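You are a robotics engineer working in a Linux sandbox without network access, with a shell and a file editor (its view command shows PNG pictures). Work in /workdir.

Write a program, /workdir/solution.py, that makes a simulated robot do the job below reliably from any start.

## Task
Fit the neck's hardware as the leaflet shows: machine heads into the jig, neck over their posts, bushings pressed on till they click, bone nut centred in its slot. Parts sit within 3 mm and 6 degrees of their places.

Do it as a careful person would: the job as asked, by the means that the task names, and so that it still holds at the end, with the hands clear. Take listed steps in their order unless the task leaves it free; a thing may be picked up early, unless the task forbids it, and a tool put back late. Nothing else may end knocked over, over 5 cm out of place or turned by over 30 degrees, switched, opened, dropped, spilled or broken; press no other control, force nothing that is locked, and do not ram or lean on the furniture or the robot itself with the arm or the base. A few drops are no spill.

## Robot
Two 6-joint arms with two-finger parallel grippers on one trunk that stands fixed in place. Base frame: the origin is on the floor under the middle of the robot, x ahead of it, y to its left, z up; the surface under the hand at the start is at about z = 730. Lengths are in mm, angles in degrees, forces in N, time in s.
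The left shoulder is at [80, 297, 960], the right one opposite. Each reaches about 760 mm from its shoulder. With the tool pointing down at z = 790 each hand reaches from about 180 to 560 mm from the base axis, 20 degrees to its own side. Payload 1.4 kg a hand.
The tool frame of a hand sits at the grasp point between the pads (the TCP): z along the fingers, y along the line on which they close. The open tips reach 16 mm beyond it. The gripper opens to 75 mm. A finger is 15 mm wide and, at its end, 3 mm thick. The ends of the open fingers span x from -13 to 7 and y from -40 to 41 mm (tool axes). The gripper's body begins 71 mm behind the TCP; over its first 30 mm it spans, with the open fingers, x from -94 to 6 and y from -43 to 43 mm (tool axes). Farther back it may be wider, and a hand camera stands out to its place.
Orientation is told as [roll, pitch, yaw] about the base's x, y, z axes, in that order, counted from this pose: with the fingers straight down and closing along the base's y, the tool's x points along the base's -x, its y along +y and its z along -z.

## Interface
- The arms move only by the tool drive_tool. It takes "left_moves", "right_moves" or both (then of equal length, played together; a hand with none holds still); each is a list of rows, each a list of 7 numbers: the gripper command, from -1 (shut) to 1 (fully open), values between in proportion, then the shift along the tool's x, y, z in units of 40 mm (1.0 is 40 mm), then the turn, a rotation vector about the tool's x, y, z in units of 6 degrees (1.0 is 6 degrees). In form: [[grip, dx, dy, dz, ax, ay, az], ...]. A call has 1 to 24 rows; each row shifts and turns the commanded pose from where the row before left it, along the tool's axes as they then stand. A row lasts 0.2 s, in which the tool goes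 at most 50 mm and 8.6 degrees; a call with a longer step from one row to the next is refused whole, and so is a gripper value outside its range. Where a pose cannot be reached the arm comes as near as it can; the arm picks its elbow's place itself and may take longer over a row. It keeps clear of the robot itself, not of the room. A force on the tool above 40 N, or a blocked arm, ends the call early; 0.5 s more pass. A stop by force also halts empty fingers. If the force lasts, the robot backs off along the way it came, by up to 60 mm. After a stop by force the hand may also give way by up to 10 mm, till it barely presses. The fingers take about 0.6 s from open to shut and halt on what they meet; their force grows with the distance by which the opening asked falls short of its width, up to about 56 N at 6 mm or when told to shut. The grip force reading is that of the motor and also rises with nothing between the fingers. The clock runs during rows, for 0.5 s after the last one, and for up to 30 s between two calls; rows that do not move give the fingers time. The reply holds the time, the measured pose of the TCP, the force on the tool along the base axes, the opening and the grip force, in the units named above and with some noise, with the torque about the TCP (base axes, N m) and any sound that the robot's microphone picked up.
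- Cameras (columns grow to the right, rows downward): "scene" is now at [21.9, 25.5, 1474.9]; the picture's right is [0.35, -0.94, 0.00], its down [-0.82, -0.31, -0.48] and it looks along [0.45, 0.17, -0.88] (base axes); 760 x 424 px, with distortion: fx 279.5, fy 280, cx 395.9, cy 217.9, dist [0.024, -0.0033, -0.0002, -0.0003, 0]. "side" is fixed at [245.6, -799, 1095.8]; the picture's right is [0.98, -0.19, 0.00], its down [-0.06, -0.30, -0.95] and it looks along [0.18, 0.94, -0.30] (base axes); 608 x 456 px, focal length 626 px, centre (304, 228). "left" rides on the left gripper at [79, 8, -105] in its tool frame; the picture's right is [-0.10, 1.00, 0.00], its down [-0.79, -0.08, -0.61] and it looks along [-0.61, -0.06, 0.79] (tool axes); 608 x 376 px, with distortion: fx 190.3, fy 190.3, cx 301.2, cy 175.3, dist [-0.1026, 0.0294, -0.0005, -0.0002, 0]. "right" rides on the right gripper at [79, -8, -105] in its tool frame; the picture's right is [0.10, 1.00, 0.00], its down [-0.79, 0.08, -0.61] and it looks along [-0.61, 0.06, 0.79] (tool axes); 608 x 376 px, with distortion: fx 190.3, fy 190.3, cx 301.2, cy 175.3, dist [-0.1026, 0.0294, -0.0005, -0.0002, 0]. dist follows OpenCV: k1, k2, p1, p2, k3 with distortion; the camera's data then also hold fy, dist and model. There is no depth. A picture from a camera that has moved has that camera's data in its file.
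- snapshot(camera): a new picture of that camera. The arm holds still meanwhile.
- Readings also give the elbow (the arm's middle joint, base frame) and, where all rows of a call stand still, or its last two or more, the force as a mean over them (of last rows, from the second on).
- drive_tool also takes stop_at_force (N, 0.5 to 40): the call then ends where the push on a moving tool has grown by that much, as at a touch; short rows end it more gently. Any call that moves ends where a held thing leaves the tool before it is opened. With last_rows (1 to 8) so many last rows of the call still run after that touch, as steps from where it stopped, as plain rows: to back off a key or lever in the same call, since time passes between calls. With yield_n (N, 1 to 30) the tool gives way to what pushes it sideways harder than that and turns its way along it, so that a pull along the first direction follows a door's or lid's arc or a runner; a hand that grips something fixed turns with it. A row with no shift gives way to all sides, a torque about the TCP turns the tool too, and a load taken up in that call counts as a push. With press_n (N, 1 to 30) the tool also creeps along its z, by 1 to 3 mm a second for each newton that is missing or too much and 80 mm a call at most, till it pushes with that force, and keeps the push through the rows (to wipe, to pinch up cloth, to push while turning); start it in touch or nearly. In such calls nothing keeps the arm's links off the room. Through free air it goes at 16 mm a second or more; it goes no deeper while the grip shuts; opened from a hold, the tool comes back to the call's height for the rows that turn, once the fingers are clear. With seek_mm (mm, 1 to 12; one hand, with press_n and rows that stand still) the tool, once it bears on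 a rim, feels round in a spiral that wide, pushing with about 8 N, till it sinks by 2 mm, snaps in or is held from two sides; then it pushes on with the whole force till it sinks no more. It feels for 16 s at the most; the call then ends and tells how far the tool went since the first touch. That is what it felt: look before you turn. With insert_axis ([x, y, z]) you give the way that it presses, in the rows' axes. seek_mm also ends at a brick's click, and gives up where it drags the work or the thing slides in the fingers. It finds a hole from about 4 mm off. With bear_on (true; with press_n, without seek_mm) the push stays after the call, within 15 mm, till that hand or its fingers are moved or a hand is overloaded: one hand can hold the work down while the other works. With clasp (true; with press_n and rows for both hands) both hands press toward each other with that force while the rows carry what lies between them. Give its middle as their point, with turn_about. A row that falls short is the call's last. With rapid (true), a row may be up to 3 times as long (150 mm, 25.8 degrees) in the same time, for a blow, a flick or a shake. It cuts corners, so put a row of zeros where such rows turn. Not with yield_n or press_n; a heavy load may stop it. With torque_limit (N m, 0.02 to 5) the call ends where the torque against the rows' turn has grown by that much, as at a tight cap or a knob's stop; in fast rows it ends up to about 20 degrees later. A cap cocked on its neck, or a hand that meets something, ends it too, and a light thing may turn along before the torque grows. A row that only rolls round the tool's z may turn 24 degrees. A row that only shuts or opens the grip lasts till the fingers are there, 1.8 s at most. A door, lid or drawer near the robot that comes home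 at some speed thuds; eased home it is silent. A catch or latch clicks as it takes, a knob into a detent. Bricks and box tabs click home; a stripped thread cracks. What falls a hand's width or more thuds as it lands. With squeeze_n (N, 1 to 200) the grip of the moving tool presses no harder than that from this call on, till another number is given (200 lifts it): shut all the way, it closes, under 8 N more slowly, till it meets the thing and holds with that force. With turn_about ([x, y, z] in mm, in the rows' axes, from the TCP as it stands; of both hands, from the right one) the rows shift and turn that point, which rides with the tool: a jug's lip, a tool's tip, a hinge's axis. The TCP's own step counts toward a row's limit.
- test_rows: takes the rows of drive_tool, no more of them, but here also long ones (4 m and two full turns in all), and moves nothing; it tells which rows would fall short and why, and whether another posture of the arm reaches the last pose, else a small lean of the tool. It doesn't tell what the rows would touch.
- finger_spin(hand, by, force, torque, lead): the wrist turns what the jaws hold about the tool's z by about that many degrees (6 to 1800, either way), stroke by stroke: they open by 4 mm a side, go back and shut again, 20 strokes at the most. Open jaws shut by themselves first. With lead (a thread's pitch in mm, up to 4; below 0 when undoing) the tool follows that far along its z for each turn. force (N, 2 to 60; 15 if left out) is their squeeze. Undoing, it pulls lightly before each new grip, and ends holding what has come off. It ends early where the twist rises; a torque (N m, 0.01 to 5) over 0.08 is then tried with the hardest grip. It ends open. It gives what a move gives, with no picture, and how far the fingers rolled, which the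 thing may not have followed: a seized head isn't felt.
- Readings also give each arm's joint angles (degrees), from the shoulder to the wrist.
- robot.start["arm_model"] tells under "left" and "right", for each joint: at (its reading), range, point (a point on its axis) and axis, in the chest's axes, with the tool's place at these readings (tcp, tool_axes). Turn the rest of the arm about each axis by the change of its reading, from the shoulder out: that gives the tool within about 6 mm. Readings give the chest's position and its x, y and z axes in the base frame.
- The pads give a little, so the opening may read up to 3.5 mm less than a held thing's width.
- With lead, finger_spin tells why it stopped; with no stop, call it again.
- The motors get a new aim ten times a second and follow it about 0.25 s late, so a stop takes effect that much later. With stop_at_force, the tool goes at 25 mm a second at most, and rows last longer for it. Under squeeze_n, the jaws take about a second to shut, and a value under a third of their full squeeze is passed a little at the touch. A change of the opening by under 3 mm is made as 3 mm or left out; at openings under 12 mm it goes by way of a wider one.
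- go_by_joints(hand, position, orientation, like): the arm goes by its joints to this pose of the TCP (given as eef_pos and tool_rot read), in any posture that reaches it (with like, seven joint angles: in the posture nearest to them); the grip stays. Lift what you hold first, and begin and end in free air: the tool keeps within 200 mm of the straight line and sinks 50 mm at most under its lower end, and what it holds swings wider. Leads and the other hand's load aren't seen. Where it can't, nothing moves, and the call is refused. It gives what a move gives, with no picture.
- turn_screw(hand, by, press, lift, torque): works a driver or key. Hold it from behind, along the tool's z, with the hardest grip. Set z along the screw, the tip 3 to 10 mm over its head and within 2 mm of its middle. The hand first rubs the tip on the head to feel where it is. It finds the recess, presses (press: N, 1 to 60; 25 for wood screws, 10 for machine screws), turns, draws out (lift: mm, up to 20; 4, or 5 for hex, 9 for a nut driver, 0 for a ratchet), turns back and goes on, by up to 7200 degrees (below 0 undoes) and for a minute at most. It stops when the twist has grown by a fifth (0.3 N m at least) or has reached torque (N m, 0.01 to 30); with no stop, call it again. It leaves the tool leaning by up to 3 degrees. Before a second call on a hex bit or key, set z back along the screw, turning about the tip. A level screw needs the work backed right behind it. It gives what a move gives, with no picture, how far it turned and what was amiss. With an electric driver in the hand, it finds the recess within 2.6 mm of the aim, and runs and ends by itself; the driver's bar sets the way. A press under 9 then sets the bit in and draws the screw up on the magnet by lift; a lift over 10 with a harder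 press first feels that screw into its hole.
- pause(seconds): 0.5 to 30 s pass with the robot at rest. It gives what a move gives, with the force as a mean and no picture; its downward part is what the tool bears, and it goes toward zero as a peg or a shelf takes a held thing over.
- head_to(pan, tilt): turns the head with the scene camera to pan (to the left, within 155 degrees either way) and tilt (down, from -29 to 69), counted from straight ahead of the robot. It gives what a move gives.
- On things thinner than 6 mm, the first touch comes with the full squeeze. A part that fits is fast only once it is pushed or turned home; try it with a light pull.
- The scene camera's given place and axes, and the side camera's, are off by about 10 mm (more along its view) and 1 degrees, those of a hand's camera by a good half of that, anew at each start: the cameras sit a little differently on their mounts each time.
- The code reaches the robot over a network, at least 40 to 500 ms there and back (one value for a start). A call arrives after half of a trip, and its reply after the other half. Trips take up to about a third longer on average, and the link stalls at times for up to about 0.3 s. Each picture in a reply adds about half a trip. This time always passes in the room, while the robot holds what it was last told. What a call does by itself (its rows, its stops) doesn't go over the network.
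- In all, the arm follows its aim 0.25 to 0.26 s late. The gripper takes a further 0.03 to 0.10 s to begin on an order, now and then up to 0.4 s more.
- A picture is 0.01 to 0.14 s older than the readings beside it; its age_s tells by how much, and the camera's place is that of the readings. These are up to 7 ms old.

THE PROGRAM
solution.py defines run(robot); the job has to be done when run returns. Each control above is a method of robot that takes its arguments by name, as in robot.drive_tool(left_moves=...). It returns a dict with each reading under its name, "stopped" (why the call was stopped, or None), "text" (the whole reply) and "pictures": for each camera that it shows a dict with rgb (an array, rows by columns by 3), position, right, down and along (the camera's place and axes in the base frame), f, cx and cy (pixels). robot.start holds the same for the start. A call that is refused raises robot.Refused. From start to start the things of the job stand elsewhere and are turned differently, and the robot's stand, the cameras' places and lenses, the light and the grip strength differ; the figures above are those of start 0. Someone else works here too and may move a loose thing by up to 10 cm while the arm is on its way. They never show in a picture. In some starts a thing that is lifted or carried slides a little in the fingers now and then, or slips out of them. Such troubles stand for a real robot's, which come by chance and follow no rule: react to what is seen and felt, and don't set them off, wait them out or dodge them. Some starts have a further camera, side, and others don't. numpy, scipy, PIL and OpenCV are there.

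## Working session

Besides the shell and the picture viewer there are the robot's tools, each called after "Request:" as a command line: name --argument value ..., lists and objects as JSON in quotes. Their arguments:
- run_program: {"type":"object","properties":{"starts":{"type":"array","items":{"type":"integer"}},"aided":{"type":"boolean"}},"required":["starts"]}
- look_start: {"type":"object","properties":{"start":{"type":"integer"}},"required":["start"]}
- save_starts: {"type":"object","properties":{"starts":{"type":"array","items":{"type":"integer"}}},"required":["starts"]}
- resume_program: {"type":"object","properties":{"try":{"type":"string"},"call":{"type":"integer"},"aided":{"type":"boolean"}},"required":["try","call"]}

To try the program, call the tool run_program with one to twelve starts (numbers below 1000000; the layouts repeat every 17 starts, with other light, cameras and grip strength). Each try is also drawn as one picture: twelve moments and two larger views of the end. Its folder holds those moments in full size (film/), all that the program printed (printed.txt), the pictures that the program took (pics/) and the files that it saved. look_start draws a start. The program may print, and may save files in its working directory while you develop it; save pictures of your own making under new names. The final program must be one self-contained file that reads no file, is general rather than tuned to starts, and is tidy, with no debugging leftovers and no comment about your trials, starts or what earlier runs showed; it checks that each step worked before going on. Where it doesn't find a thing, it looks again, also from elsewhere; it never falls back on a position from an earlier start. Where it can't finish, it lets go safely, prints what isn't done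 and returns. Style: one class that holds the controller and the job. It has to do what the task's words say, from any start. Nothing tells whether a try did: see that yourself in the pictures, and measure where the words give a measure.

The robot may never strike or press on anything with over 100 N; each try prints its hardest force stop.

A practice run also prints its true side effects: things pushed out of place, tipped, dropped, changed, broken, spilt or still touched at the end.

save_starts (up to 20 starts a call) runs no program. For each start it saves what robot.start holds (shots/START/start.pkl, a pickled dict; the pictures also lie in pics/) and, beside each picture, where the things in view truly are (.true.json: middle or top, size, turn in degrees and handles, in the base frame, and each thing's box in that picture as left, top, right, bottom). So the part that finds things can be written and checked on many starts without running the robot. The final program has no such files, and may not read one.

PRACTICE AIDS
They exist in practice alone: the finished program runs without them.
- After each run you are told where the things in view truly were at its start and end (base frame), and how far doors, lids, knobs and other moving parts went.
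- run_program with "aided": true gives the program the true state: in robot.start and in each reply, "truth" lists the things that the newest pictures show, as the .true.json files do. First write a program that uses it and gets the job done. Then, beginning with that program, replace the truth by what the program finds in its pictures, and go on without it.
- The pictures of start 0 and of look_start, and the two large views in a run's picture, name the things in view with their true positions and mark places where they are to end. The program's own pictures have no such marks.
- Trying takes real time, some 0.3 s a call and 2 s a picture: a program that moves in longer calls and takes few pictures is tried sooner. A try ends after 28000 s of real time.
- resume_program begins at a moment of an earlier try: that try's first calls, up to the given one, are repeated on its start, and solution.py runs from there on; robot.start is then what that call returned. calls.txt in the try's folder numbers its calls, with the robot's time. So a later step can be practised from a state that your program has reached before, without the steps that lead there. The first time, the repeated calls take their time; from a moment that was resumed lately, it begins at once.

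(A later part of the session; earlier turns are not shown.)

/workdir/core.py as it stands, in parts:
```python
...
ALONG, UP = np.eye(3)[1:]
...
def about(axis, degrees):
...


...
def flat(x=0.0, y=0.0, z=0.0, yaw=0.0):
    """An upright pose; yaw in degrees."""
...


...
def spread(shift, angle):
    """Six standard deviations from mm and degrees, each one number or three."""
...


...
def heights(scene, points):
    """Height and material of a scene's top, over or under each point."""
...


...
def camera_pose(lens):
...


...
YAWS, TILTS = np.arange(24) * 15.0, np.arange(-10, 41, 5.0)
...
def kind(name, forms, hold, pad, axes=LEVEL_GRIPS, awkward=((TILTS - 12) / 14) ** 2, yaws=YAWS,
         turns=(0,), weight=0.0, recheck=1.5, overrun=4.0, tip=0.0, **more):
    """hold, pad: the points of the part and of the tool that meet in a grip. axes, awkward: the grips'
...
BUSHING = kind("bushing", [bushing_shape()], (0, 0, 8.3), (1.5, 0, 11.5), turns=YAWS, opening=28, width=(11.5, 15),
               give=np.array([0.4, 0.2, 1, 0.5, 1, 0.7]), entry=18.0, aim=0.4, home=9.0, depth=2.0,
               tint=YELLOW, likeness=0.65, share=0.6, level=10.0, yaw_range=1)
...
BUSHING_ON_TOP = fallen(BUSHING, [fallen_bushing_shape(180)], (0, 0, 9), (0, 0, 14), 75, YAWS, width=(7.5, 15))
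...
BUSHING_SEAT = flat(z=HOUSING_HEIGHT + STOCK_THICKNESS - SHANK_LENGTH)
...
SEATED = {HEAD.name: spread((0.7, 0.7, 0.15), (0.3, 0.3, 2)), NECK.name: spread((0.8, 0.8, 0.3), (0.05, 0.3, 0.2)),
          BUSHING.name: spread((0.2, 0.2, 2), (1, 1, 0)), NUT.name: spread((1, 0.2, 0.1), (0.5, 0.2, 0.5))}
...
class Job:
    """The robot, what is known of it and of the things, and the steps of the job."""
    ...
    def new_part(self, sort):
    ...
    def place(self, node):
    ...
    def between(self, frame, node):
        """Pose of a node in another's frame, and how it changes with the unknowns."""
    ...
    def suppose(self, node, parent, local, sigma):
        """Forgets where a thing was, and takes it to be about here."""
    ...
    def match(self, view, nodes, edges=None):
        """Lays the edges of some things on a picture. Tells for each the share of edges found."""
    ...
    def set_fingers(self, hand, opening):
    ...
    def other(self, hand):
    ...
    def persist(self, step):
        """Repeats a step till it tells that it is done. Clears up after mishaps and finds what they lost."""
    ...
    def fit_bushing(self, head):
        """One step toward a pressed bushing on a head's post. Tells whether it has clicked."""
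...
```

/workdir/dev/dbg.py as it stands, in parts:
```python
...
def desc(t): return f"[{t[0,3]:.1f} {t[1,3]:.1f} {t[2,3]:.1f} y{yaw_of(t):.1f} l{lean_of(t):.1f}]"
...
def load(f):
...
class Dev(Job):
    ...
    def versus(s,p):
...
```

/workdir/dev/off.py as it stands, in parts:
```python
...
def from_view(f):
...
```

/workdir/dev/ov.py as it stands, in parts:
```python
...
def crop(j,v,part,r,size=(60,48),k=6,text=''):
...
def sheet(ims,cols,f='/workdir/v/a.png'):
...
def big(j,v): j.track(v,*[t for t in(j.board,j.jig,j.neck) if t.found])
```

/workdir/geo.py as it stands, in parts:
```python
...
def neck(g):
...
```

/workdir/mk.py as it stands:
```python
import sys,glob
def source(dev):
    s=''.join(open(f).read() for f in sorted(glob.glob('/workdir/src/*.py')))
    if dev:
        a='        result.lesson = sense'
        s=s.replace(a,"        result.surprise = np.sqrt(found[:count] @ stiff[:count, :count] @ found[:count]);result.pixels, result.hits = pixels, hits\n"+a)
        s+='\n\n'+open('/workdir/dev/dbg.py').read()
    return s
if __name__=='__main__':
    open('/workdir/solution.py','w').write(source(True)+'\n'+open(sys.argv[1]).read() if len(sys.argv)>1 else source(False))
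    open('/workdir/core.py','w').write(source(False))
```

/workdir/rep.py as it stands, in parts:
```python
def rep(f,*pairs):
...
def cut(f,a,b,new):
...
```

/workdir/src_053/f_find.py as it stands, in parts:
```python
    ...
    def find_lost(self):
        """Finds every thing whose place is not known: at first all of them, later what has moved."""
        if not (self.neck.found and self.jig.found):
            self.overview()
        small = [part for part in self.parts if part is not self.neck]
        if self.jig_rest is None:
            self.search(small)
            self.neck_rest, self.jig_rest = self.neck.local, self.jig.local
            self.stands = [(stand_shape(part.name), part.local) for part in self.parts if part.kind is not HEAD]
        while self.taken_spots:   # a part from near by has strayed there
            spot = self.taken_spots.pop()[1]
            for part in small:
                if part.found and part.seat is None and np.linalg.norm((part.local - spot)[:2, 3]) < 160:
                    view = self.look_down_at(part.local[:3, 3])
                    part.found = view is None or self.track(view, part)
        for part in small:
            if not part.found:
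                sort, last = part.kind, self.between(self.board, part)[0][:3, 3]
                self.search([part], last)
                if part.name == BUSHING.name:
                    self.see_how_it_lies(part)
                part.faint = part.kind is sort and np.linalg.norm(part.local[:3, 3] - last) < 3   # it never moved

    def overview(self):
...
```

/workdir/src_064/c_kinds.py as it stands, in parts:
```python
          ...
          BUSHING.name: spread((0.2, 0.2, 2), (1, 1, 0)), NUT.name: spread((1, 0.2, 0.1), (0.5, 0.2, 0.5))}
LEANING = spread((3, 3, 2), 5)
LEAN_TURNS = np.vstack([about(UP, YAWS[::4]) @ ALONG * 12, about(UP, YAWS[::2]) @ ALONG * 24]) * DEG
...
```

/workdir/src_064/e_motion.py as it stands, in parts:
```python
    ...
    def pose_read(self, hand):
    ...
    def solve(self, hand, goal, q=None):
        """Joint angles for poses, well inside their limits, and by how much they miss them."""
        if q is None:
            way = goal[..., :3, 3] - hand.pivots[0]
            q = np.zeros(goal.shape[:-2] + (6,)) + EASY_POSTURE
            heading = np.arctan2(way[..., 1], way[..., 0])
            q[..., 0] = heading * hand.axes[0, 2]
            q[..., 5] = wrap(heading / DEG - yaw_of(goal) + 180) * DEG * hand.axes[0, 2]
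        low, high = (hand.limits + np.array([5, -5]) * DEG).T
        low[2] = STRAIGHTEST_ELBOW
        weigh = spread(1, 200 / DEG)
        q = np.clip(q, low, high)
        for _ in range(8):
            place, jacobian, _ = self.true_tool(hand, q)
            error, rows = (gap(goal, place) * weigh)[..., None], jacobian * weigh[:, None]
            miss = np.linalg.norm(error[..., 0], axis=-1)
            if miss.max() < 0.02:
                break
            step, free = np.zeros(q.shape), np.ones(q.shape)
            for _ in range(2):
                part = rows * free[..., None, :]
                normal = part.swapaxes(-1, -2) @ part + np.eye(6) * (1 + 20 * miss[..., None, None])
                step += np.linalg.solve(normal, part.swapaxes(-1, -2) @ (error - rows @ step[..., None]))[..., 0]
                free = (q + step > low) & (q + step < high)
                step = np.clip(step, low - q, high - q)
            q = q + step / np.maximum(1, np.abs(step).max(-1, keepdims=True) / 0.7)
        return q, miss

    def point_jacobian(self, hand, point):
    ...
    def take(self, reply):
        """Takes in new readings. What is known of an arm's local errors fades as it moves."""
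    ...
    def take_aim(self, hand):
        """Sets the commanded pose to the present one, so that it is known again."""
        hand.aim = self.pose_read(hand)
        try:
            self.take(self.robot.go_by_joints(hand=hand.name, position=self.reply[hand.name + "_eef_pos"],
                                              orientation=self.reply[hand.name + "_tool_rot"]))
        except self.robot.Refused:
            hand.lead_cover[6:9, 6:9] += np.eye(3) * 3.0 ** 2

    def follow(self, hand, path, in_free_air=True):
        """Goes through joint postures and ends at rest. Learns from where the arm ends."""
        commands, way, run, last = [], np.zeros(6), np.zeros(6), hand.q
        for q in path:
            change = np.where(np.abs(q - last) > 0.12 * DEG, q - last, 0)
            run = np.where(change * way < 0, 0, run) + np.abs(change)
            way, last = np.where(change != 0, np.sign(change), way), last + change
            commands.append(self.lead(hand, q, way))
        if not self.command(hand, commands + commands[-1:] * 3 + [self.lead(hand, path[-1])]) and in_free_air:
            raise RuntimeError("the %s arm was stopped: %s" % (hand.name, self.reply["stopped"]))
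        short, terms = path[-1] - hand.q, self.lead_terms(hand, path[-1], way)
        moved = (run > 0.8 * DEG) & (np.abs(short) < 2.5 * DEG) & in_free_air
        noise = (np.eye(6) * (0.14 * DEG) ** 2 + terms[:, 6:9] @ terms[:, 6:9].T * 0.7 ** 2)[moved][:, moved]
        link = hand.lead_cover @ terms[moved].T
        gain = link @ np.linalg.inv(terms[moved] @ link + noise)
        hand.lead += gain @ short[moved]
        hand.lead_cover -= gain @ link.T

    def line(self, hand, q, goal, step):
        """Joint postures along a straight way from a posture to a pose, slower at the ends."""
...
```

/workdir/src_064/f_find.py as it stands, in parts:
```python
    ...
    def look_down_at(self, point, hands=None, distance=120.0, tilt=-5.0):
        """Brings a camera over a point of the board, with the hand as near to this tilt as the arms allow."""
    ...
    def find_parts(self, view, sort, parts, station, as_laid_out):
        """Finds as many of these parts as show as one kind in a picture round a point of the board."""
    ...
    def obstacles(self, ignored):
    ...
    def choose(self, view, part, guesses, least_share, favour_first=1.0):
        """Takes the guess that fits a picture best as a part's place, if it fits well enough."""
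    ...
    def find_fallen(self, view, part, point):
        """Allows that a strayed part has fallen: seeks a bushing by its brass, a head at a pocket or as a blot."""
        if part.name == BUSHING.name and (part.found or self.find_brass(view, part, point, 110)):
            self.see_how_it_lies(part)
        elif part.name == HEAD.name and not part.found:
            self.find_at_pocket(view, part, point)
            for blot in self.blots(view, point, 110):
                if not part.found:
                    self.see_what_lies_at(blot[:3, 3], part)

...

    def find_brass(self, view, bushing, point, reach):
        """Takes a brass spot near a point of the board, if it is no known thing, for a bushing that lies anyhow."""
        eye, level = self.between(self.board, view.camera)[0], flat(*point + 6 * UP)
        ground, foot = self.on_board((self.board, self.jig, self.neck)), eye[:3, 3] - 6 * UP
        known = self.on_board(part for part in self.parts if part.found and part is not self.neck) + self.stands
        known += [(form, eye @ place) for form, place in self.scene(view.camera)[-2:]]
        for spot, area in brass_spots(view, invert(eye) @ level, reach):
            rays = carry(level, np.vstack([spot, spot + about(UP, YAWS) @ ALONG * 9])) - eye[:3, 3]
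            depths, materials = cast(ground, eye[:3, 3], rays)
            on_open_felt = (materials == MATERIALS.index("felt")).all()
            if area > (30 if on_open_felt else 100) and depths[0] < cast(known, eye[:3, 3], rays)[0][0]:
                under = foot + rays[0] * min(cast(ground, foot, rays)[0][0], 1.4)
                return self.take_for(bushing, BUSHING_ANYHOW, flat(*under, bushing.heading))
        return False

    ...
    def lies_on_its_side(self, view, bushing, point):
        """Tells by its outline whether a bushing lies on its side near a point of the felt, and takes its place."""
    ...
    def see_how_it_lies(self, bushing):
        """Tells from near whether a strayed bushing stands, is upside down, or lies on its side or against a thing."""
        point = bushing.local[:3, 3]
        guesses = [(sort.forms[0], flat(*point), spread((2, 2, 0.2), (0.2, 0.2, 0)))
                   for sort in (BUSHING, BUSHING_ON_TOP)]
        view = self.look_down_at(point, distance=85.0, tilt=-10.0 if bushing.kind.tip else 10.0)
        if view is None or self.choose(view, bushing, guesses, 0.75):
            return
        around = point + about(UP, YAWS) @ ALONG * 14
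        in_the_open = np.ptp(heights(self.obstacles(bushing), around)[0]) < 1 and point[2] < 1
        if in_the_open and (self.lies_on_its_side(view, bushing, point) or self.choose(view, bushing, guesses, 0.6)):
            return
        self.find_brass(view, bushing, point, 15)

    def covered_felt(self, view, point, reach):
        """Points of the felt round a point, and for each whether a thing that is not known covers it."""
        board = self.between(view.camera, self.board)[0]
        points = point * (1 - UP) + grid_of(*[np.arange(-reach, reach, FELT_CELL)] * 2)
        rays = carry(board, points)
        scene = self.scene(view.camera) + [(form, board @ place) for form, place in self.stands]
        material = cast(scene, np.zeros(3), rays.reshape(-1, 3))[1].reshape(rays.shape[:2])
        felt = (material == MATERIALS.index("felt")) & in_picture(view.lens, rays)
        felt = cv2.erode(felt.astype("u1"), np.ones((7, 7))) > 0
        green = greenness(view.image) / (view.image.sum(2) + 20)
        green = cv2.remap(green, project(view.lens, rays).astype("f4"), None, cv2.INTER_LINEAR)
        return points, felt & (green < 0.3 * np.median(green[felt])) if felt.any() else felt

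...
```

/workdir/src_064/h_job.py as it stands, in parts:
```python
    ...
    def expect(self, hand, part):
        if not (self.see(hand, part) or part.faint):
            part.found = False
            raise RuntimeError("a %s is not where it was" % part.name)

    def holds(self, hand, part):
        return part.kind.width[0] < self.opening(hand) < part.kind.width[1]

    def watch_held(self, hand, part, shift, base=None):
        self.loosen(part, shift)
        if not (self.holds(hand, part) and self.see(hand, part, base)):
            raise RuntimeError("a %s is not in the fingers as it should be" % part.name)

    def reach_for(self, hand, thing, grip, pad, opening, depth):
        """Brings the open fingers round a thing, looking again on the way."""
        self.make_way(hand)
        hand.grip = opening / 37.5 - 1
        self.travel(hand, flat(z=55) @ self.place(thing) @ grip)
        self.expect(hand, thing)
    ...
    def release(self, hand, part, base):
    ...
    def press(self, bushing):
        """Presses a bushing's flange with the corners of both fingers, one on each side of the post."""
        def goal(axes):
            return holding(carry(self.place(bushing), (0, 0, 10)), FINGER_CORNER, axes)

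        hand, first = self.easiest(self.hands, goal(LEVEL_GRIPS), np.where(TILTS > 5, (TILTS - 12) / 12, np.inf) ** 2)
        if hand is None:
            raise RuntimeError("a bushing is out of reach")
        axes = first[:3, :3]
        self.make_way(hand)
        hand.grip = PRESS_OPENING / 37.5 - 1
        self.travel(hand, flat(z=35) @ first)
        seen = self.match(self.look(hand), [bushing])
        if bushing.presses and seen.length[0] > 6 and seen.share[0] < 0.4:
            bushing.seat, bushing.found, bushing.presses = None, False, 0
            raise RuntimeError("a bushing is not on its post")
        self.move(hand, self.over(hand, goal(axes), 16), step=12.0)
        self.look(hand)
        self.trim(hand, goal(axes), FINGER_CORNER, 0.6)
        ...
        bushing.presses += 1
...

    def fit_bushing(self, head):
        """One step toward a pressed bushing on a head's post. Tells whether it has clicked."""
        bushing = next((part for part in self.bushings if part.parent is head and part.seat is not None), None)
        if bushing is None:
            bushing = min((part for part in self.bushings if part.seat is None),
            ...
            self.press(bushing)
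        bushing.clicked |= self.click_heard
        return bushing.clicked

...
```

```bash
cd /workdir && cat > /tmp/e3.py <<'E'
from rep import *
rep('src/e_motion.py',
 ('''        hand.lead_cover -= gain @ link.T
''','''        hand.lead_cover -= gain @ link.T
        hand.lead_cover = (hand.lead_cover + hand.lead_cover.T) / 2
'''),
 ('''        hand.aim = self.pose_read(hand)
        try:
            self.take(self.robot.go_by_joints(hand=hand.name, position=self.reply[hand.name + "_eef_pos"],
                                              orientation=self.reply[hand.name + "_tool_rot"]))
        except self.robot.Refused:
            hand.lead_cover[6:9, 6:9] += np.eye(3) * 3.0 ** 2
''','''        for _ in range(2):
            hand.aim = self.pose_read(hand)
            try:
                return self.take(self.robot.go_by_joints(hand=hand.name, position=self.reply[hand.name + "_eef_pos"],
                                                         orientation=self.reply[hand.name + "_tool_rot"]))
            except self.robot.Refused:   # the arm may not be at rest yet
                self.take(self.robot.pause(seconds=0.5))
        hand.lead_cover[6:9, 6:9] += np.eye(3) * 3.0 ** 2
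'''))
cut('src/f_find.py','        point = bushing.local[:3, 3]\n        guesses = [(sort.forms[0], flat(*point)','    def covered_felt','''        point, sigma = bushing.local[:3, 3], spread((2, 2, 0.2), (0.2, 0.2, 0))
        pegs = [place for _, place in self.stands if np.linalg.norm((place[:3, 3] - point)[:2]) < 12]
        standing = [(BUSHING.forms[0], place, sigma) for place in pegs + [flat(*point)]]
        guesses = standing + [(BUSHING_ON_TOP.forms[0], flat(*point), sigma)]
        view = self.look_down_at(point, distance=85.0, tilt=-10.0 if bushing.kind.tip else 10.0)
        if view is None or self.choose(view, bushing, guesses, 0.75):
            return
        around = point + about(UP, YAWS) @ ALONG * 14
        in_the_open = np.ptp(heights(self.obstacles(bushing), around)[0]) < 1 and point[2] < 1
        if in_the_open and (self.lies_on_its_side(view, bushing, point) or self.choose(view, bushing, guesses, 0.6)):
            return
        if not self.choose(view, bushing, standing, 0.5):
            self.find_brass(view, bushing, point, 15)

''')
rep('src/h_job.py',
 ('''                part.found = False
                self.release(hand, part, self.board)

''','''                part.found = False
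                self.release(hand, part, self.board)
                if part.kind is BUSHING and self.neck.seat is not None:
                    self.allow_for_post(part)

    def bushing_on(self, head):
        return next((part for part in self.bushings if part.parent is head and part.seat is not None), None)

    def allow_for_post(self, bushing):
        """Takes a bushing that slipped out right over a free post to be on it. Pressing it will tell."""
        for head in self.heads:
            if self.bushing_on(head) is None and np.linalg.norm(self.between(head, bushing)[0][:2, 3]) < 5:
                bushing.seat, bushing.found = BUSHING_SEAT, True
                return self.suppose(bushing, head, BUSHING_SEAT, SEATED[bushing.name])

'''),
 ('''        bushing = next((part for part in self.bushings if part.parent is head and part.seat is not None), None)
''','''        bushing = self.bushing_on(head)
'''),
 ('''        bushing.clicked |= self.click_heard
''','''        bushing.clicked, self.click_heard = bushing.clicked or self.click_heard, False
'''),
 ('''        if bushing.presses and seen.length[0] > 6 and seen.share[0] < 0.4:
''','''        if bushing.presses > 7 or bushing.presses and seen.length[0] > 6 and seen.share[0] < 0.4:
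'''))
E
PYTHONPATH=/workdir python /tmp/e3.py; cat > /tmp/u10.py <<'E'
exec(open('/workdir/dev/ov.py').read())
def P(*a):
    if str(a[0]).startswith(('    match','   choose','   brass','   outline')): print(*a)
def pic(j,n):
    f=glob.glob('/workdir/runs/064_start178/pics/%d_*.png'%n)[0];d=json.load(open(f[:-3]+'json'));d['rgb']=cv2.imread(f)[...,::-1].copy()
    v=j.view(j.head_camera,d);j.suppose(j.head_camera,None,camera_pose(d),spread(15,3));big(j,v);big(j,v);return v
for a,b,k in ((460,464,(544,232)),(546,551,(502,232))):
    j,_=from_view('061_start168/im/c441.pkl');j.truth=None
    for h in j.hands: h.q=h.q*0
    pegs=[p for f,p in j.stands if abs(p[0,3])<60 and p[1,3]<80]
    for bu,p in zip(j.bushings,pegs): bu.kind,bu.form,bu.seat,bu.found=BUSHING,BUSHING.forms[0],None,True;j.suppose(bu,j.board,p,spread(.5,.1))
    bu=min(j.bushings,key=lambda b:np.linalg.norm(b.local[:2,3]-(k[0]-544,k[1]-250)));was=bu.local;print('was',desc(was))
    v=pic(j,a);bu.found=False
    j.find_parts(v,BUSHING,[bu],was[:3,3],False)
    j.look_down_at=lambda *x,**y:pic(j,b)
    j.find_fallen(v,bu,was[:3,3]);print('->',bu.found,nm(bu),desc(bu.local))
E
python /tmp/u10.py; sed -n '/^def camera_pose/,/^def /p' src/*.py
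```

```text
was [-0.5 -18.6 8.0 y-0.0 l0.0]
    match boar5 jig6 neck7 [0.86 0.49 0.67] [ 360.  883. 1008.] surp 1.6 [-7.25 -2.59 -0.72 -2.44  0.77  0.55]
    match boar5 jig6 neck7 [0.86 0.5  0.67] [ 359.  880. 1013.] surp 1.5 [-7.66 -0.95 -0.85 -2.56  0.58  0.22]
    match boar5 jig6 neck7 [0.86 0.53 0.71] [360. 835. 911.] surp 1.2 [-0.01 -0.02 -0.09  0.02  0.   -0.01]
    match boar5 jig6 neck7 [0.86 0.53 0.72] [360. 834. 907.] surp 1.2 [-0.01  0.18 -0.1   0.01  0.   -0.03]
    match bush18 [0.5] [34.] surp 0.4 [ 0.98  0.48  0.01 -0.01  0.01 -0.  ]
   choose bush18 False [-0.2 -15.9 8.0 y0.0 l0.0] 
   brass bush18/any True [6.7 -15.8 0.0 y0.0 l0.0] 
def camera_pose(lens):
    axes = np.array([lens["right"], lens["down"], lens["along"]], float).T
    return pose(lens["position"], Rotation.from_matrix(axes).as_matrix())


def showing_edges(lens, form, place, scene):Traceback (most recent call last):
  File "/tmp/u10.py", line 16, in <module>
    j.find_fallen(v,bu,was[:3,3]);print('->',bu.found,nm(bu),desc(bu.local))
    ~~~~~~~~~~~~~^^^^^^^^^^^^^^^^
  File "<string>", line 1358, in find_fallen
  File "<string>", line 1437, in see_how_it_lies
  File "/tmp/u10.py", line 15, in <lambda>
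    j.look_down_at=lambda *x,**y:pic(j,b)
                                 ~~~^^^^^
  File "/tmp/u10.py", line 6, in pic
    v=j.view(j.head_camera,d);j.suppose(j.head_camera,None,camera_pose(d),spread(15,3));big(j,v);big(j,v);return v
  File "<string>", line 2021, in view
  File "<string>", line 1991, in save
_pickle.PicklingError: Can't pickle <function <lambda> at 0x7f202b6cefc0>: attribute lookup <lambda> on __main__ failed
```

```bash
cd /workdir && sed -i 's/j.look_down_at=lambda \*x,\*\*y:pic(j,b)/Dev.look_down_at=lambda *x,**y:pic(j,b)/' /tmp/u10.py && python /tmp/u10.py | grep -v boar5
```

```text
was [-0.5 -18.6 8.0 y-0.0 l0.0]
    match bush18 [0.5] [34.] surp 0.4 [ 0.98  0.48  0.01 -0.01  0.01 -0.  ]
   choose bush18 False [-0.2 -15.9 8.0 y0.0 l0.0] 
   brass bush18/any True [6.7 -15.8 0.0 y0.0 l0.0] 
    match bush18 [0.43] [41.] surp 1.6 [ 1.36  2.85  0.02 -0.03  0.03 -0.01]
    match bush18 [0.53] [39.] surp 0.1 [ 0.09 -0.14  0.    0.01  0.02  0.  ]
    match bush18/top [0.38] [37.] surp 0.7 [ 1.43  0.43  0.02  0.01 -0.01 -0.  ]
   choose bush18/top False [6.7 -15.8 0.0 y0.0 l0.0] 
   outline bush18/top False [6.7 -15.8 0.0 y0.0 l0.0] [  7. -16.   0.]
    match bush18 [0.43] [41.] surp 1.6 [ 1.36  2.85  0.02 -0.03  0.03 -0.01]
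    match bush18 [0.53] [39.] surp 0.1 [ 0.09 -0.14  0.    0.01  0.02  0.  ]
    match bush18/top [0.38] [37.] surp 0.7 [ 1.43  0.43  0.02  0.01 -0.01 -0.  ]
   choose bush18/top False [6.7 -15.8 0.0 y0.0 l0.0] 
    match bush18 [0.43] [41.] surp 1.6 [ 1.36  2.85  0.02 -0.03  0.03 -0.01]
    match bush18 [0.53] [39.] surp 0.1 [ 0.09 -0.14  0.    0.01  0.02  0.  ]
    match bush18 [0.53] [39.] surp 0.1 [ 0.09 -0.14  0.    0.01  0.02  0.  ]
   choose bush18 True [6.8 -16.0 0.0 y0.0 l0.0] 
-> True bush18 [6.8 -16.0 0.0 y0.0 l0.0]
was [-42.4 -18.5 8.0 y0.0 l0.0]
    match bush16 [1.] [50.] surp 0.3 [ 0.67 -0.39 -0.    0.01  0.01  0.  ]
    match bush16 [1.] [50.] surp 0.3 [ 0.67 -0.39 -0.    0.01  0.01  0.  ]
   choose bush16 True [-133.8 -55.4 0.0 y0.0 l0.0] 
    match bush16 [0.9] [62.] surp 0.0 [ 0.    0.02  0.01  0.   -0.   -0.  ]
    match bush16/top [0.55] [55.] surp 0.1 [-0.1   0.07 -0.    0.   -0.01 -0.  ]
    match bush16 [0.9] [62.] surp 0.0 [ 0.    0.02  0.01  0.   -0.   -0.  ]
   choose bush16 True [-133.8 -55.4 0.0 y-0.0 l0.0] 
-> True bush16 [-133.8 -55.4 0.0 y-0.0 l0.0]
```

```bash
cd /workdir && cat >> /tmp/u10.py <<'E'
ims=[]
for n in (460,464,546,551):
    v=pic(j,n)
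    for bu,p in zip(j.bushings,pegs):
        bu.kind,bu.form,bu.found=BUSHING,BUSHING.forms[0],True;j.suppose(bu,j.board,p,spread((2,2,.2),(.2,.2,0)))
    for bu in j.bushings:
        r=Job.match(j,v,[bu]);ims.append(crop(j,v,bu,r,(36,30),6,'%d %.2f'%(n,r.share[0])))
sheet(ims,6)
E
python /tmp/u10.py >/dev/null; sed -n '/^def showing_edges/,/^def [a-d,f-z]/p' src/c_image.py | head -70; grep -n "brass" src/b_shapes.py
```

```text
def showing_edges(lens, form, place, scene):
    """The edge points of a shape that show in a picture, and the step in colour across each.

    The shape's place and those in the scene are given in the camera's frame."""
    points = carry(place, form.points)
    across = np.cross(points, form.pieces @ place[:3, :3].T)[:, :2]
    size = np.linalg.norm(across, axis=1)
    facing = size > 0.2 * np.linalg.norm(points, axis=1) * np.linalg.norm(form.pieces, axis=1)
    i = np.flatnonzero(in_picture(lens, points) & facing)
    rays = points[i] / points[i, 2:]
    pixel = np.c_[across[i] / size[i, None], np.zeros(len(i))] / lens["f"]
    depth, material = cast(scene, np.zeros(3), np.vstack([rays + pixel * k for k in (1.2, -1.2, 0.15, -0.15)]))
    material = material.reshape(4, -1)
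    colour = PALETTE[material]
    wide, close = np.nan_to_num(colour[0] - colour[1]), np.nan_to_num(colour[2] - colour[3])
    strength = np.linalg.norm(close, axis=1)
    good = ((depth.reshape(4, -1)[2:].min(0) > points[i, 2] * 0.996 - 0.4) & (strength > 35)
            & (np.linalg.norm(close - wide, axis=1) < 0.5 * strength)
            & ((material != MATERIALS.index("mirror")).all(0) | (material == MATERIALS.index("chrome")).any(0)))
    gleam, wide = GLEAM[material[:2, good]], wide[good]
    steady = np.linalg.solve(np.eye(3) + np.einsum("snki,snkj->nij", gleam, gleam), wide[..., None])[..., 0]
    steady *= ((steady * wide).sum(1) / ((steady ** 2).sum(1) + 1e-9))[:, None]
    return form.points[i[good]], form.pieces[i[good]], steady


def finger_edges(lens, place, opening):
10:    "brass": (170, 135, 50), "brass top": (170, 135, 50)}
138:    return shape([prism(disc(0, 0, 4.7), 0, SHANK_LENGTH, "brass", edges="bottom upright", step=2),
139:                  prism(disc(0, 0, 7.03, 18), SHANK_LENGTH, 9.65, "brass top", "brass", "top bottom"),
```

View /workdir/v/a.png

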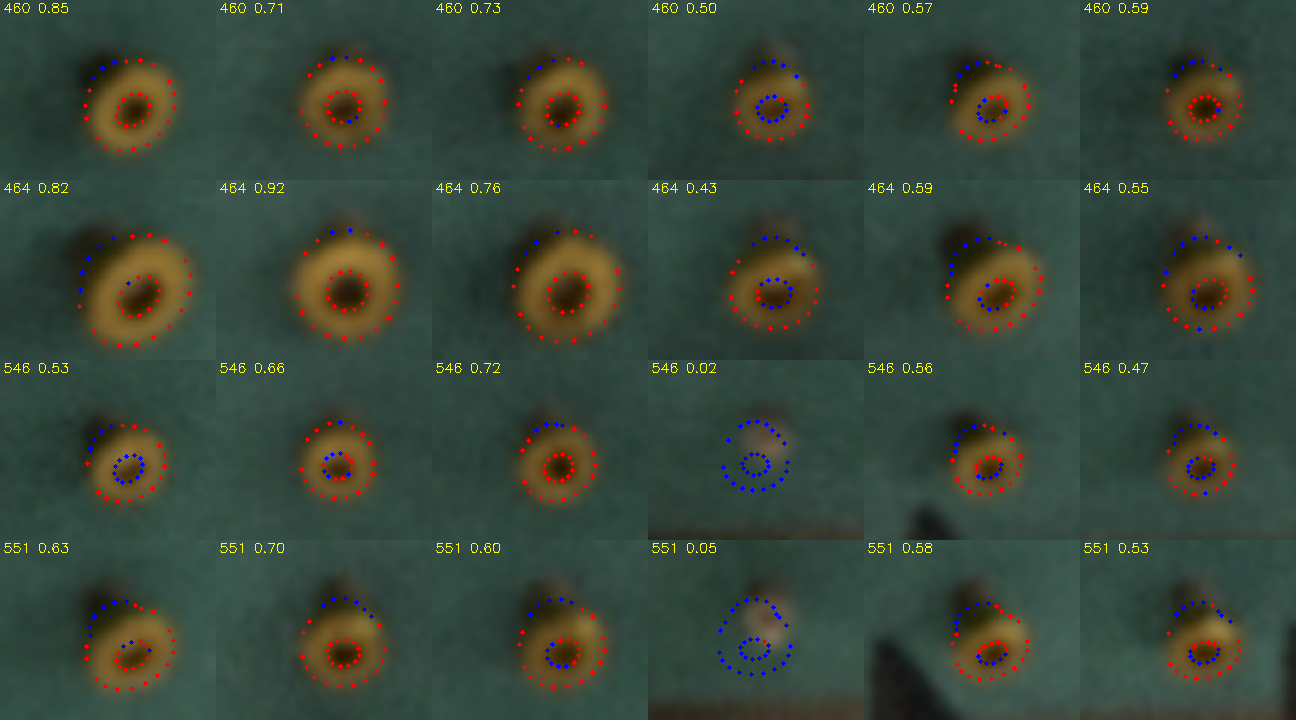

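```bash
cd /workdir && cat > /tmp/e4.py <<'E'
from rep import *
cut('src/f_find.py','        point, sigma = bushing.local[:3, 3], spread((2, 2, 0.2)','    def covered_felt','''        point = bushing.local[:3, 3]
        guesses = [(sort.forms[0], flat(*point), STANDING) for sort in (BUSHING, BUSHING_ON_TOP)]
        view = self.look_down_at(point, distance=85.0, tilt=-10.0 if bushing.kind.tip else 10.0)
        if view is None or self.find_on_peg(view, bushing, point) or self.choose(view, bushing, guesses, 0.75):
            return
        around = point + about(UP, YAWS) @ ALONG * 14
        in_the_open = np.ptp(heights(self.obstacles(bushing), around)[0]) < 1 and point[2] < 1
        if in_the_open and (self.lies_on_its_side(view, bushing, point) or self.choose(view, bushing, guesses, 0.6)):
            return
        if not self.choose(view, bushing, guesses[:1], 0.5):
            self.find_brass(view, bushing, point, 15)

''')
rep('src/f_find.py',
 ('''        if part.name == BUSHING.name and (part.found or self.find_brass(view, part, point, 110)):
            self.see_how_it_lies(part)
''','''        if part.name == BUSHING.name:
            if part.found or self.find_on_peg(view, part, point) or self.find_brass(view, part, point, 110):
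                self.see_how_it_lies(part)
'''),
 ('''    def find_brass(self''','''    def find_on_peg(self, view, bushing, point):
        """Tells whether a bushing shows, if only faintly, on a peg near a point that is not known to bear another."""
        taken = [other.local for other in self.bushings if other is not bushing and other.parent is self.board]
        guesses = [(BUSHING.forms[0], peg, STANDING) for _, peg in self.stands
                   if np.linalg.norm((peg[:3, 3] - point)[:2]) < 12
                   and all(np.linalg.norm((place - peg)[:3, 3]) > 5 for place in taken)]
        return bool(guesses) and self.choose(view, bushing, guesses, 0.35)

    def find_brass(self'''))
rep('src/c_kinds.py',('LEANING = spread((3, 3, 2), 5)','STANDING, LEANING = spread((2, 2, 0.2), (0.2, 0.2, 0)), spread((3, 3, 2), 5)'))
E
PYTHONPATH=/workdir python /tmp/e4.py; sed -i '/^ims=\[\]/,$d' /tmp/u10.py; python /tmp/u10.py | grep -E "was|->"; cat > /tmp/u11.py <<'E'
exec(open('/workdir/dev/ov.py').read())
P=lambda *a:None
for run in (sorted(glob.glob('/workdir/runs/053_*'))+sorted(glob.glob('/workdir/runs/061_start16[478]')))[int(sys.argv[1])::2]:
    E=[];O=[]
    for f in sorted(glob.glob(run+'/im/[0-9]*.pkl'))[70::2]:
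        st=load(f)['state']
        if st['neck'].seat is None or any(p.parent in st['hands'] for p in st['parts']): continue
        j,v=from_view(f[14:])
        if v.camera.parent is None: continue
        h=j.between(j.board,v.camera.parent)[0]
        if h[2,3]<55 or abs(h[0,3]+20)>70 or abs(h[1,3]-20)>80: continue
        big(j,v);pegs=[p for _,p in j.stands if abs(p[0,3])<60 and p[1,3]<80]
        for p in pegs:
            on=[b for b in j.bushings if b.parent is j.board and np.linalg.norm((b.local-p)[:3,3])<5]
            b=on[0] if on else j.new_part(BUSHING);j.suppose(b,j.board,p,STANDING);r=j.match(v,[b])
            if r.length[0]>20: (O if on else E).append(r.share[0])
        if len(E)>8: break
    print(run[14:],'empty',len(E),np.sort(E)[-4:].round(2),'full',len(O),np.sort(O)[:3].round(2))
E
(timeout 100 python /tmp/u11.py 0 & timeout 100 python /tmp/u11.py 1; wait)
```

```text
was [-0.5 -18.6 8.0 y-0.0 l0.0]
-> True bush18 [0.9 -15.9 8.0 y-0.0 l0.0]
was [-42.4 -18.5 8.0 y0.0 l0.0]
-> True bush16 [-133.8 -55.4 0.0 y-0.0 l0.0]
053_start126 empty 4 [0.07 0.12 0.13 0.19] full 8 [0.81 0.82 0.82]
053_start131 empty 11 [0.12 0.12 0.13 0.16] full 13 [0.85 0.85 0.87]
053_start133 empty 4 [0.16 0.23 0.24 0.25] full 2 [0.9 1. ]
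053_start135 empty 4 [0.07 0.1  0.12 0.15] full 7 [0.74 0.78 0.81]
053_start137 empty 6 [0.01 0.02 0.05 0.09] full 12 [0.64 0.7  0.8 ]
053_start139 empty 9 [0.13 0.14 0.15 0.28] full 15 [0.86 0.88 0.88]
061_start164 empty 2 [0.03 0.05] full 10 [0.81 0.86 0.86]
061_start168 empty 0 [] full 6 [0.73 0.76 0.81]
053_start130 empty 11 [0.15 0.18 0.22 0.33] full 13 [0.85 0.85 0.85]
053_start132 empty 8 [0.1  0.16 0.19 0.2 ] full 3 [0.92 0.94 0.94]
053_start134 empty 6 [0.06 0.1  0.11 0.15] full 12 [0.83 0.83 0.84]
053_start136 empty 5 [0.02 0.04 0.11 0.12] full 6 [0.72 0.83 0.84]
053_start138 empty 12 [0.16 0.16 0.18 0.23] full 10 [0.88 0.9  0.9 ]
053_start140 empty 7 [0.12 0.12 0.19 0.2 ] full 14 [0.84 0.84 0.84]
061_start167 empty 9 [0.11 0.14 0.18 0.96] full 31 [0.51 0.66 0.8 ]
```

```bash
cd /workdir && sed -i 's/self.choose(view, bushing, guesses, 0.35)/self.choose(view, bushing, guesses, 0.38)/' src/f_find.py && cat > dev/r4.py <<'E'
RESUME='061_start168/im/c441.pkl'
MAXSEARCH=4
MAXTROUBLE=4
MAXREAL=200
class Dev(Dev):
    def lower(s,hand,*a,**k):
        held=[p for p in s.bushings if p.parent is hand]
        if held and not getattr(s,'let',0):
            s.let=1;s.set_fingers(hand,22);s.set_fingers(hand,0);P('DROPPED',s.versus(held[0]));raise RuntimeError('dropped')
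        super().lower(hand,*a,**k)
def script(j):
    j.troubles=j.searches=0
    for p in j.bushings:
        if p.kind.tip: p.kind,p.form=BUSHING,BUSHING.forms[0];j.bushings.remove(p)
    head=[h for h in sorted(j.heads,key=lambda h:-h.local[0,3]) if not any(b.parent is h and b.clicked for b in j.bushings)][0]
    j.persist(lambda:j.fit_bushing(head));P('FINISHED')
E
python mk.py dev/r4.py
```

```text
(no output)
```

Request:
resume_program --try "061_start168" --call 441 --aided true

```text
start 168: the program ran to its end; ended at 980 s after 33 calls; force stops 0; side effects: none; picture: runs/066_start168/film.png
truly, at the start (base frame, mm): maple guitar neck middle [426.0, 247.0, 765.0], turned -90.0 degrees; treble machine head middle [520.0, 177.0, 757.0], turned -86.0 degrees; treble machine head middle [520.0, 126.0, 757.0], turned -95.0 degrees; treble machine head middle [520.0, 71.0, 757.0], turned -88.0 degrees; bass machine head middle [520.0, 20.0, 757.0], turned -86.0 degrees; bass machine head middle [537.0, -75.0, 757.0], turned -84.0 degrees; bass machine head middle [440.0, -115.0, 757.0], turned -131.0 degrees; bone string nut middle [523.0, 370.0, 752.0], turned -90.0 degrees; brass bushing middle [502.0, 312.0, 752.0], turned 90.0 degrees; brass bushing middle [502.0, 272.0, 752.0], turned 90.0 degrees; brass bushing middle [502.0, 232.0, 752.0], turned 90.0 degrees; brass bushing middle [544.0, 312.0, 752.0], turned 90.0 degrees; brass bushing middle [544.0, 272.0, 752.0], turned 90.0 degrees; brass bushing middle [544.0, 232.0, 752.0], turned 90.0 degrees; green job board middle [544.0, 250.0, 741.0], turned -90.0 degrees; headstock jig middle [640.0, 256.0, 758.0], turned -90.0 degrees
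truly, at the end (base frame, mm): maple guitar neck middle [615.0, 248.0, 777.0], turned -95.0 degrees; treble machine head middle [558.0, 9.0, 772.0], turned -95.0 degrees; treble machine head middle [561.0, 46.0, 772.0], turned -94.0 degrees; treble machine head middle [555.0, -27.0, 772.0], turned -95.0 degrees; bass machine head middle [629.0, -33.0, 772.0], turned -94.0 degrees; bass machine head middle [632.0, 4.0, 772.0], turned -94.0 degrees; bone string nut middle [523.0, 370.0, 752.0], turned -90.0 degrees; brass bushing middle [502.0, 312.0, 752.0], turned 90.0 degrees; brass bushing middle [502.0, 272.0, 752.0], turned 90.0 degrees; brass bushing middle [619.0, 44.0, 778.0], turned 107.0 degrees; brass bushing middle [544.0, 312.0, 752.0], turned 90.0 degrees; brass bushing middle [544.0, 272.0, 752.0], turned 90.0 degrees; brass bushing middle [534.0, 145.0, 744.0], turned 86.0 degrees; headstock jig middle [614.0, 257.0, 758.0], turned -94.0 degrees; green job board middle [544.0, 250.0, 741.0], turned -90.0 degrees; leaflet middle [866.0, 254.0, 863.0], turned -102.0 degrees
```

```bash
cd /workdir; grep -E "TROUBLE|DROPPED|SEARCH|GAVE|CRASH|FINISH|CARRIED|PRESSED|push|release|!!" runs/066_start168/log.txt | cut -c1-200; python mk.py; awk 'length>120' solution.py; diff old/final_064.py solution.py
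```

```text
DROPPED err [ 1.  -0.8  0.3] true bras [620.0, 43.0, 805.0] y95.0 l2
TROUBLE dropped call 461 view 113
   release bush16 on boar5 [77.0 -207.8 61.3 y-4.3 l0.4] w 0.0
   !! None ['heard: snap']
   push 25.0 [23. 61. 60. 18. 85. -4.] [627.0 47.1 800.8 y-30 t41] moved [ 0.49  1.22 -0.68 -0.12 -0.29  0.11] click True
PRESSED bush16 err [-0.  -0.6 -5. ] true bras [619.0, 44.0, 783.0] y105.0 l2
FINISHED
604c604
< LEANING = spread((3, 3, 2), 5)
---
> STANDING, LEANING = spread((2, 2, 0.2), (0.2, 0.2, 0)), spread((3, 3, 2), 5)
1029,1034c1029,1036
<         hand.aim = self.pose_read(hand)
<         try:
<             self.take(self.robot.go_by_joints(hand=hand.name, position=self.reply[hand.name + "_eef_pos"],
<                                               orientation=self.reply[hand.name + "_tool_rot"]))
<         except self.robot.Refused:
<             hand.lead_cover[6:9, 6:9] += np.eye(3) * 3.0 ** 2
---
>         for _ in range(2):
>             hand.aim = self.pose_read(hand)
>             try:
>                 return self.take(self.robot.go_by_joints(hand=hand.name, position=self.reply[hand.name + "_eef_pos"],
>                                                          orientation=self.reply[hand.name + "_tool_rot"]))
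>             except self.robot.Refused:   # the arm may not be at rest yet
>                 self.take(self.robot.pause(seconds=0.5))
>         hand.lead_cover[6:9, 6:9] += np.eye(3) * 3.0 ** 2
1052a1055
>         hand.lead_cover = (hand.lead_cover + hand.lead_cover.T) / 2
1353,1354c1356,1358
<         if part.name == BUSHING.name and (part.found or self.find_brass(view, part, point, 110)):
<             self.see_how_it_lies(part)
---
>         if part.name == BUSHING.name:
>             if part.found or self.find_on_peg(view, part, point) or self.find_brass(view, part, point, 110):
>                 self.see_how_it_lies(part)
1372a1377,1384
>     def find_on_peg(self, view, bushing, point):
>         """Tells whether a bushing shows, if only faintly, on a peg near a point that is not known to bear another."""
>         taken = [other.local for other in self.bushings if other is not bushing and other.parent is self.board]
>         guesses = [(BUSHING.forms[0], peg, STANDING) for _, peg in self.stands
>                    if np.linalg.norm((peg[:3, 3] - point)[:2]) < 12
>                    and all(np.linalg.norm((place - peg)[:3, 3]) > 5 for place in taken)]
>         return bool(guesses) and self.choose(view, bushing, guesses, 0.38)
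> 
1430,1431c1442
<         guesses = [(sort.forms[0], flat(*point), spread((2, 2, 0.2), (0.2, 0.2, 0)))
<                    for sort in (BUSHING, BUSHING_ON_TOP)]
---
>         guesses = [(sort.forms[0], flat(*point), STANDING) for sort in (BUSHING, BUSHING_ON_TOP)]
1433c1444
<         if view is None or self.choose(view, bushing, guesses, 0.75):
---
>         if view is None or self.find_on_peg(view, bushing, point) or self.choose(view, bushing, guesses, 0.75):
1439c1450,1451
<         self.find_brass(view, bushing, point, 15)
---
>         if not self.choose(view, bushing, guesses[:1], 0.5):
>             self.find_brass(view, bushing, point, 15)
1786a1799,1810
>                 if part.kind is BUSHING and self.neck.seat is not None:
>                     self.allow_for_post(part)
> 
>     def bushing_on(self, head):
>         return next((part for part in self.bushings if part.parent is head and part.seat is not None), None)
> 
>     def allow_for_post(self, bushing):
>         """Takes a bushing that slipped out right over a free post to be on it. Pressing it will tell."""
>         for head in self.heads:
>             if self.bushing_on(head) is None and np.linalg.norm(self.between(head, bushing)[0][:2, 3]) < 5:
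>                 bushing.seat, bushing.found = BUSHING_SEAT, True
>                 return self.suppose(bushing, head, BUSHING_SEAT, SEATED[bushing.name])
1892c1916
<         if bushing.presses and seen.length[0] > 6 and seen.share[0] < 0.4:
---
>         if bushing.presses > 7 or bushing.presses and seen.length[0] > 6 and seen.share[0] < 0.4:
1907c1931
<         bushing = next((part for part in self.bushings if part.parent is head and part.seat is not None), None)
---
>         bushing = self.bushing_on(head)
1916c1940
<         bushing.clicked |= self.click_heard
---
>         bushing.clicked, self.click_heard = bushing.clicked or self.click_heard, False
```

```bash
cd /workdir && python mk.py && cp solution.py old/final_067.py && cp -r src src_067; wc solution.py; python -c "import ast;ast.parse(open('solution.py').read())"; awk 'length>120' solution.py | wc -l; grep -n "open(\|pickle\|truth" solution.py | head
```

```text
  1976  12643 106052 solution.py
0
```

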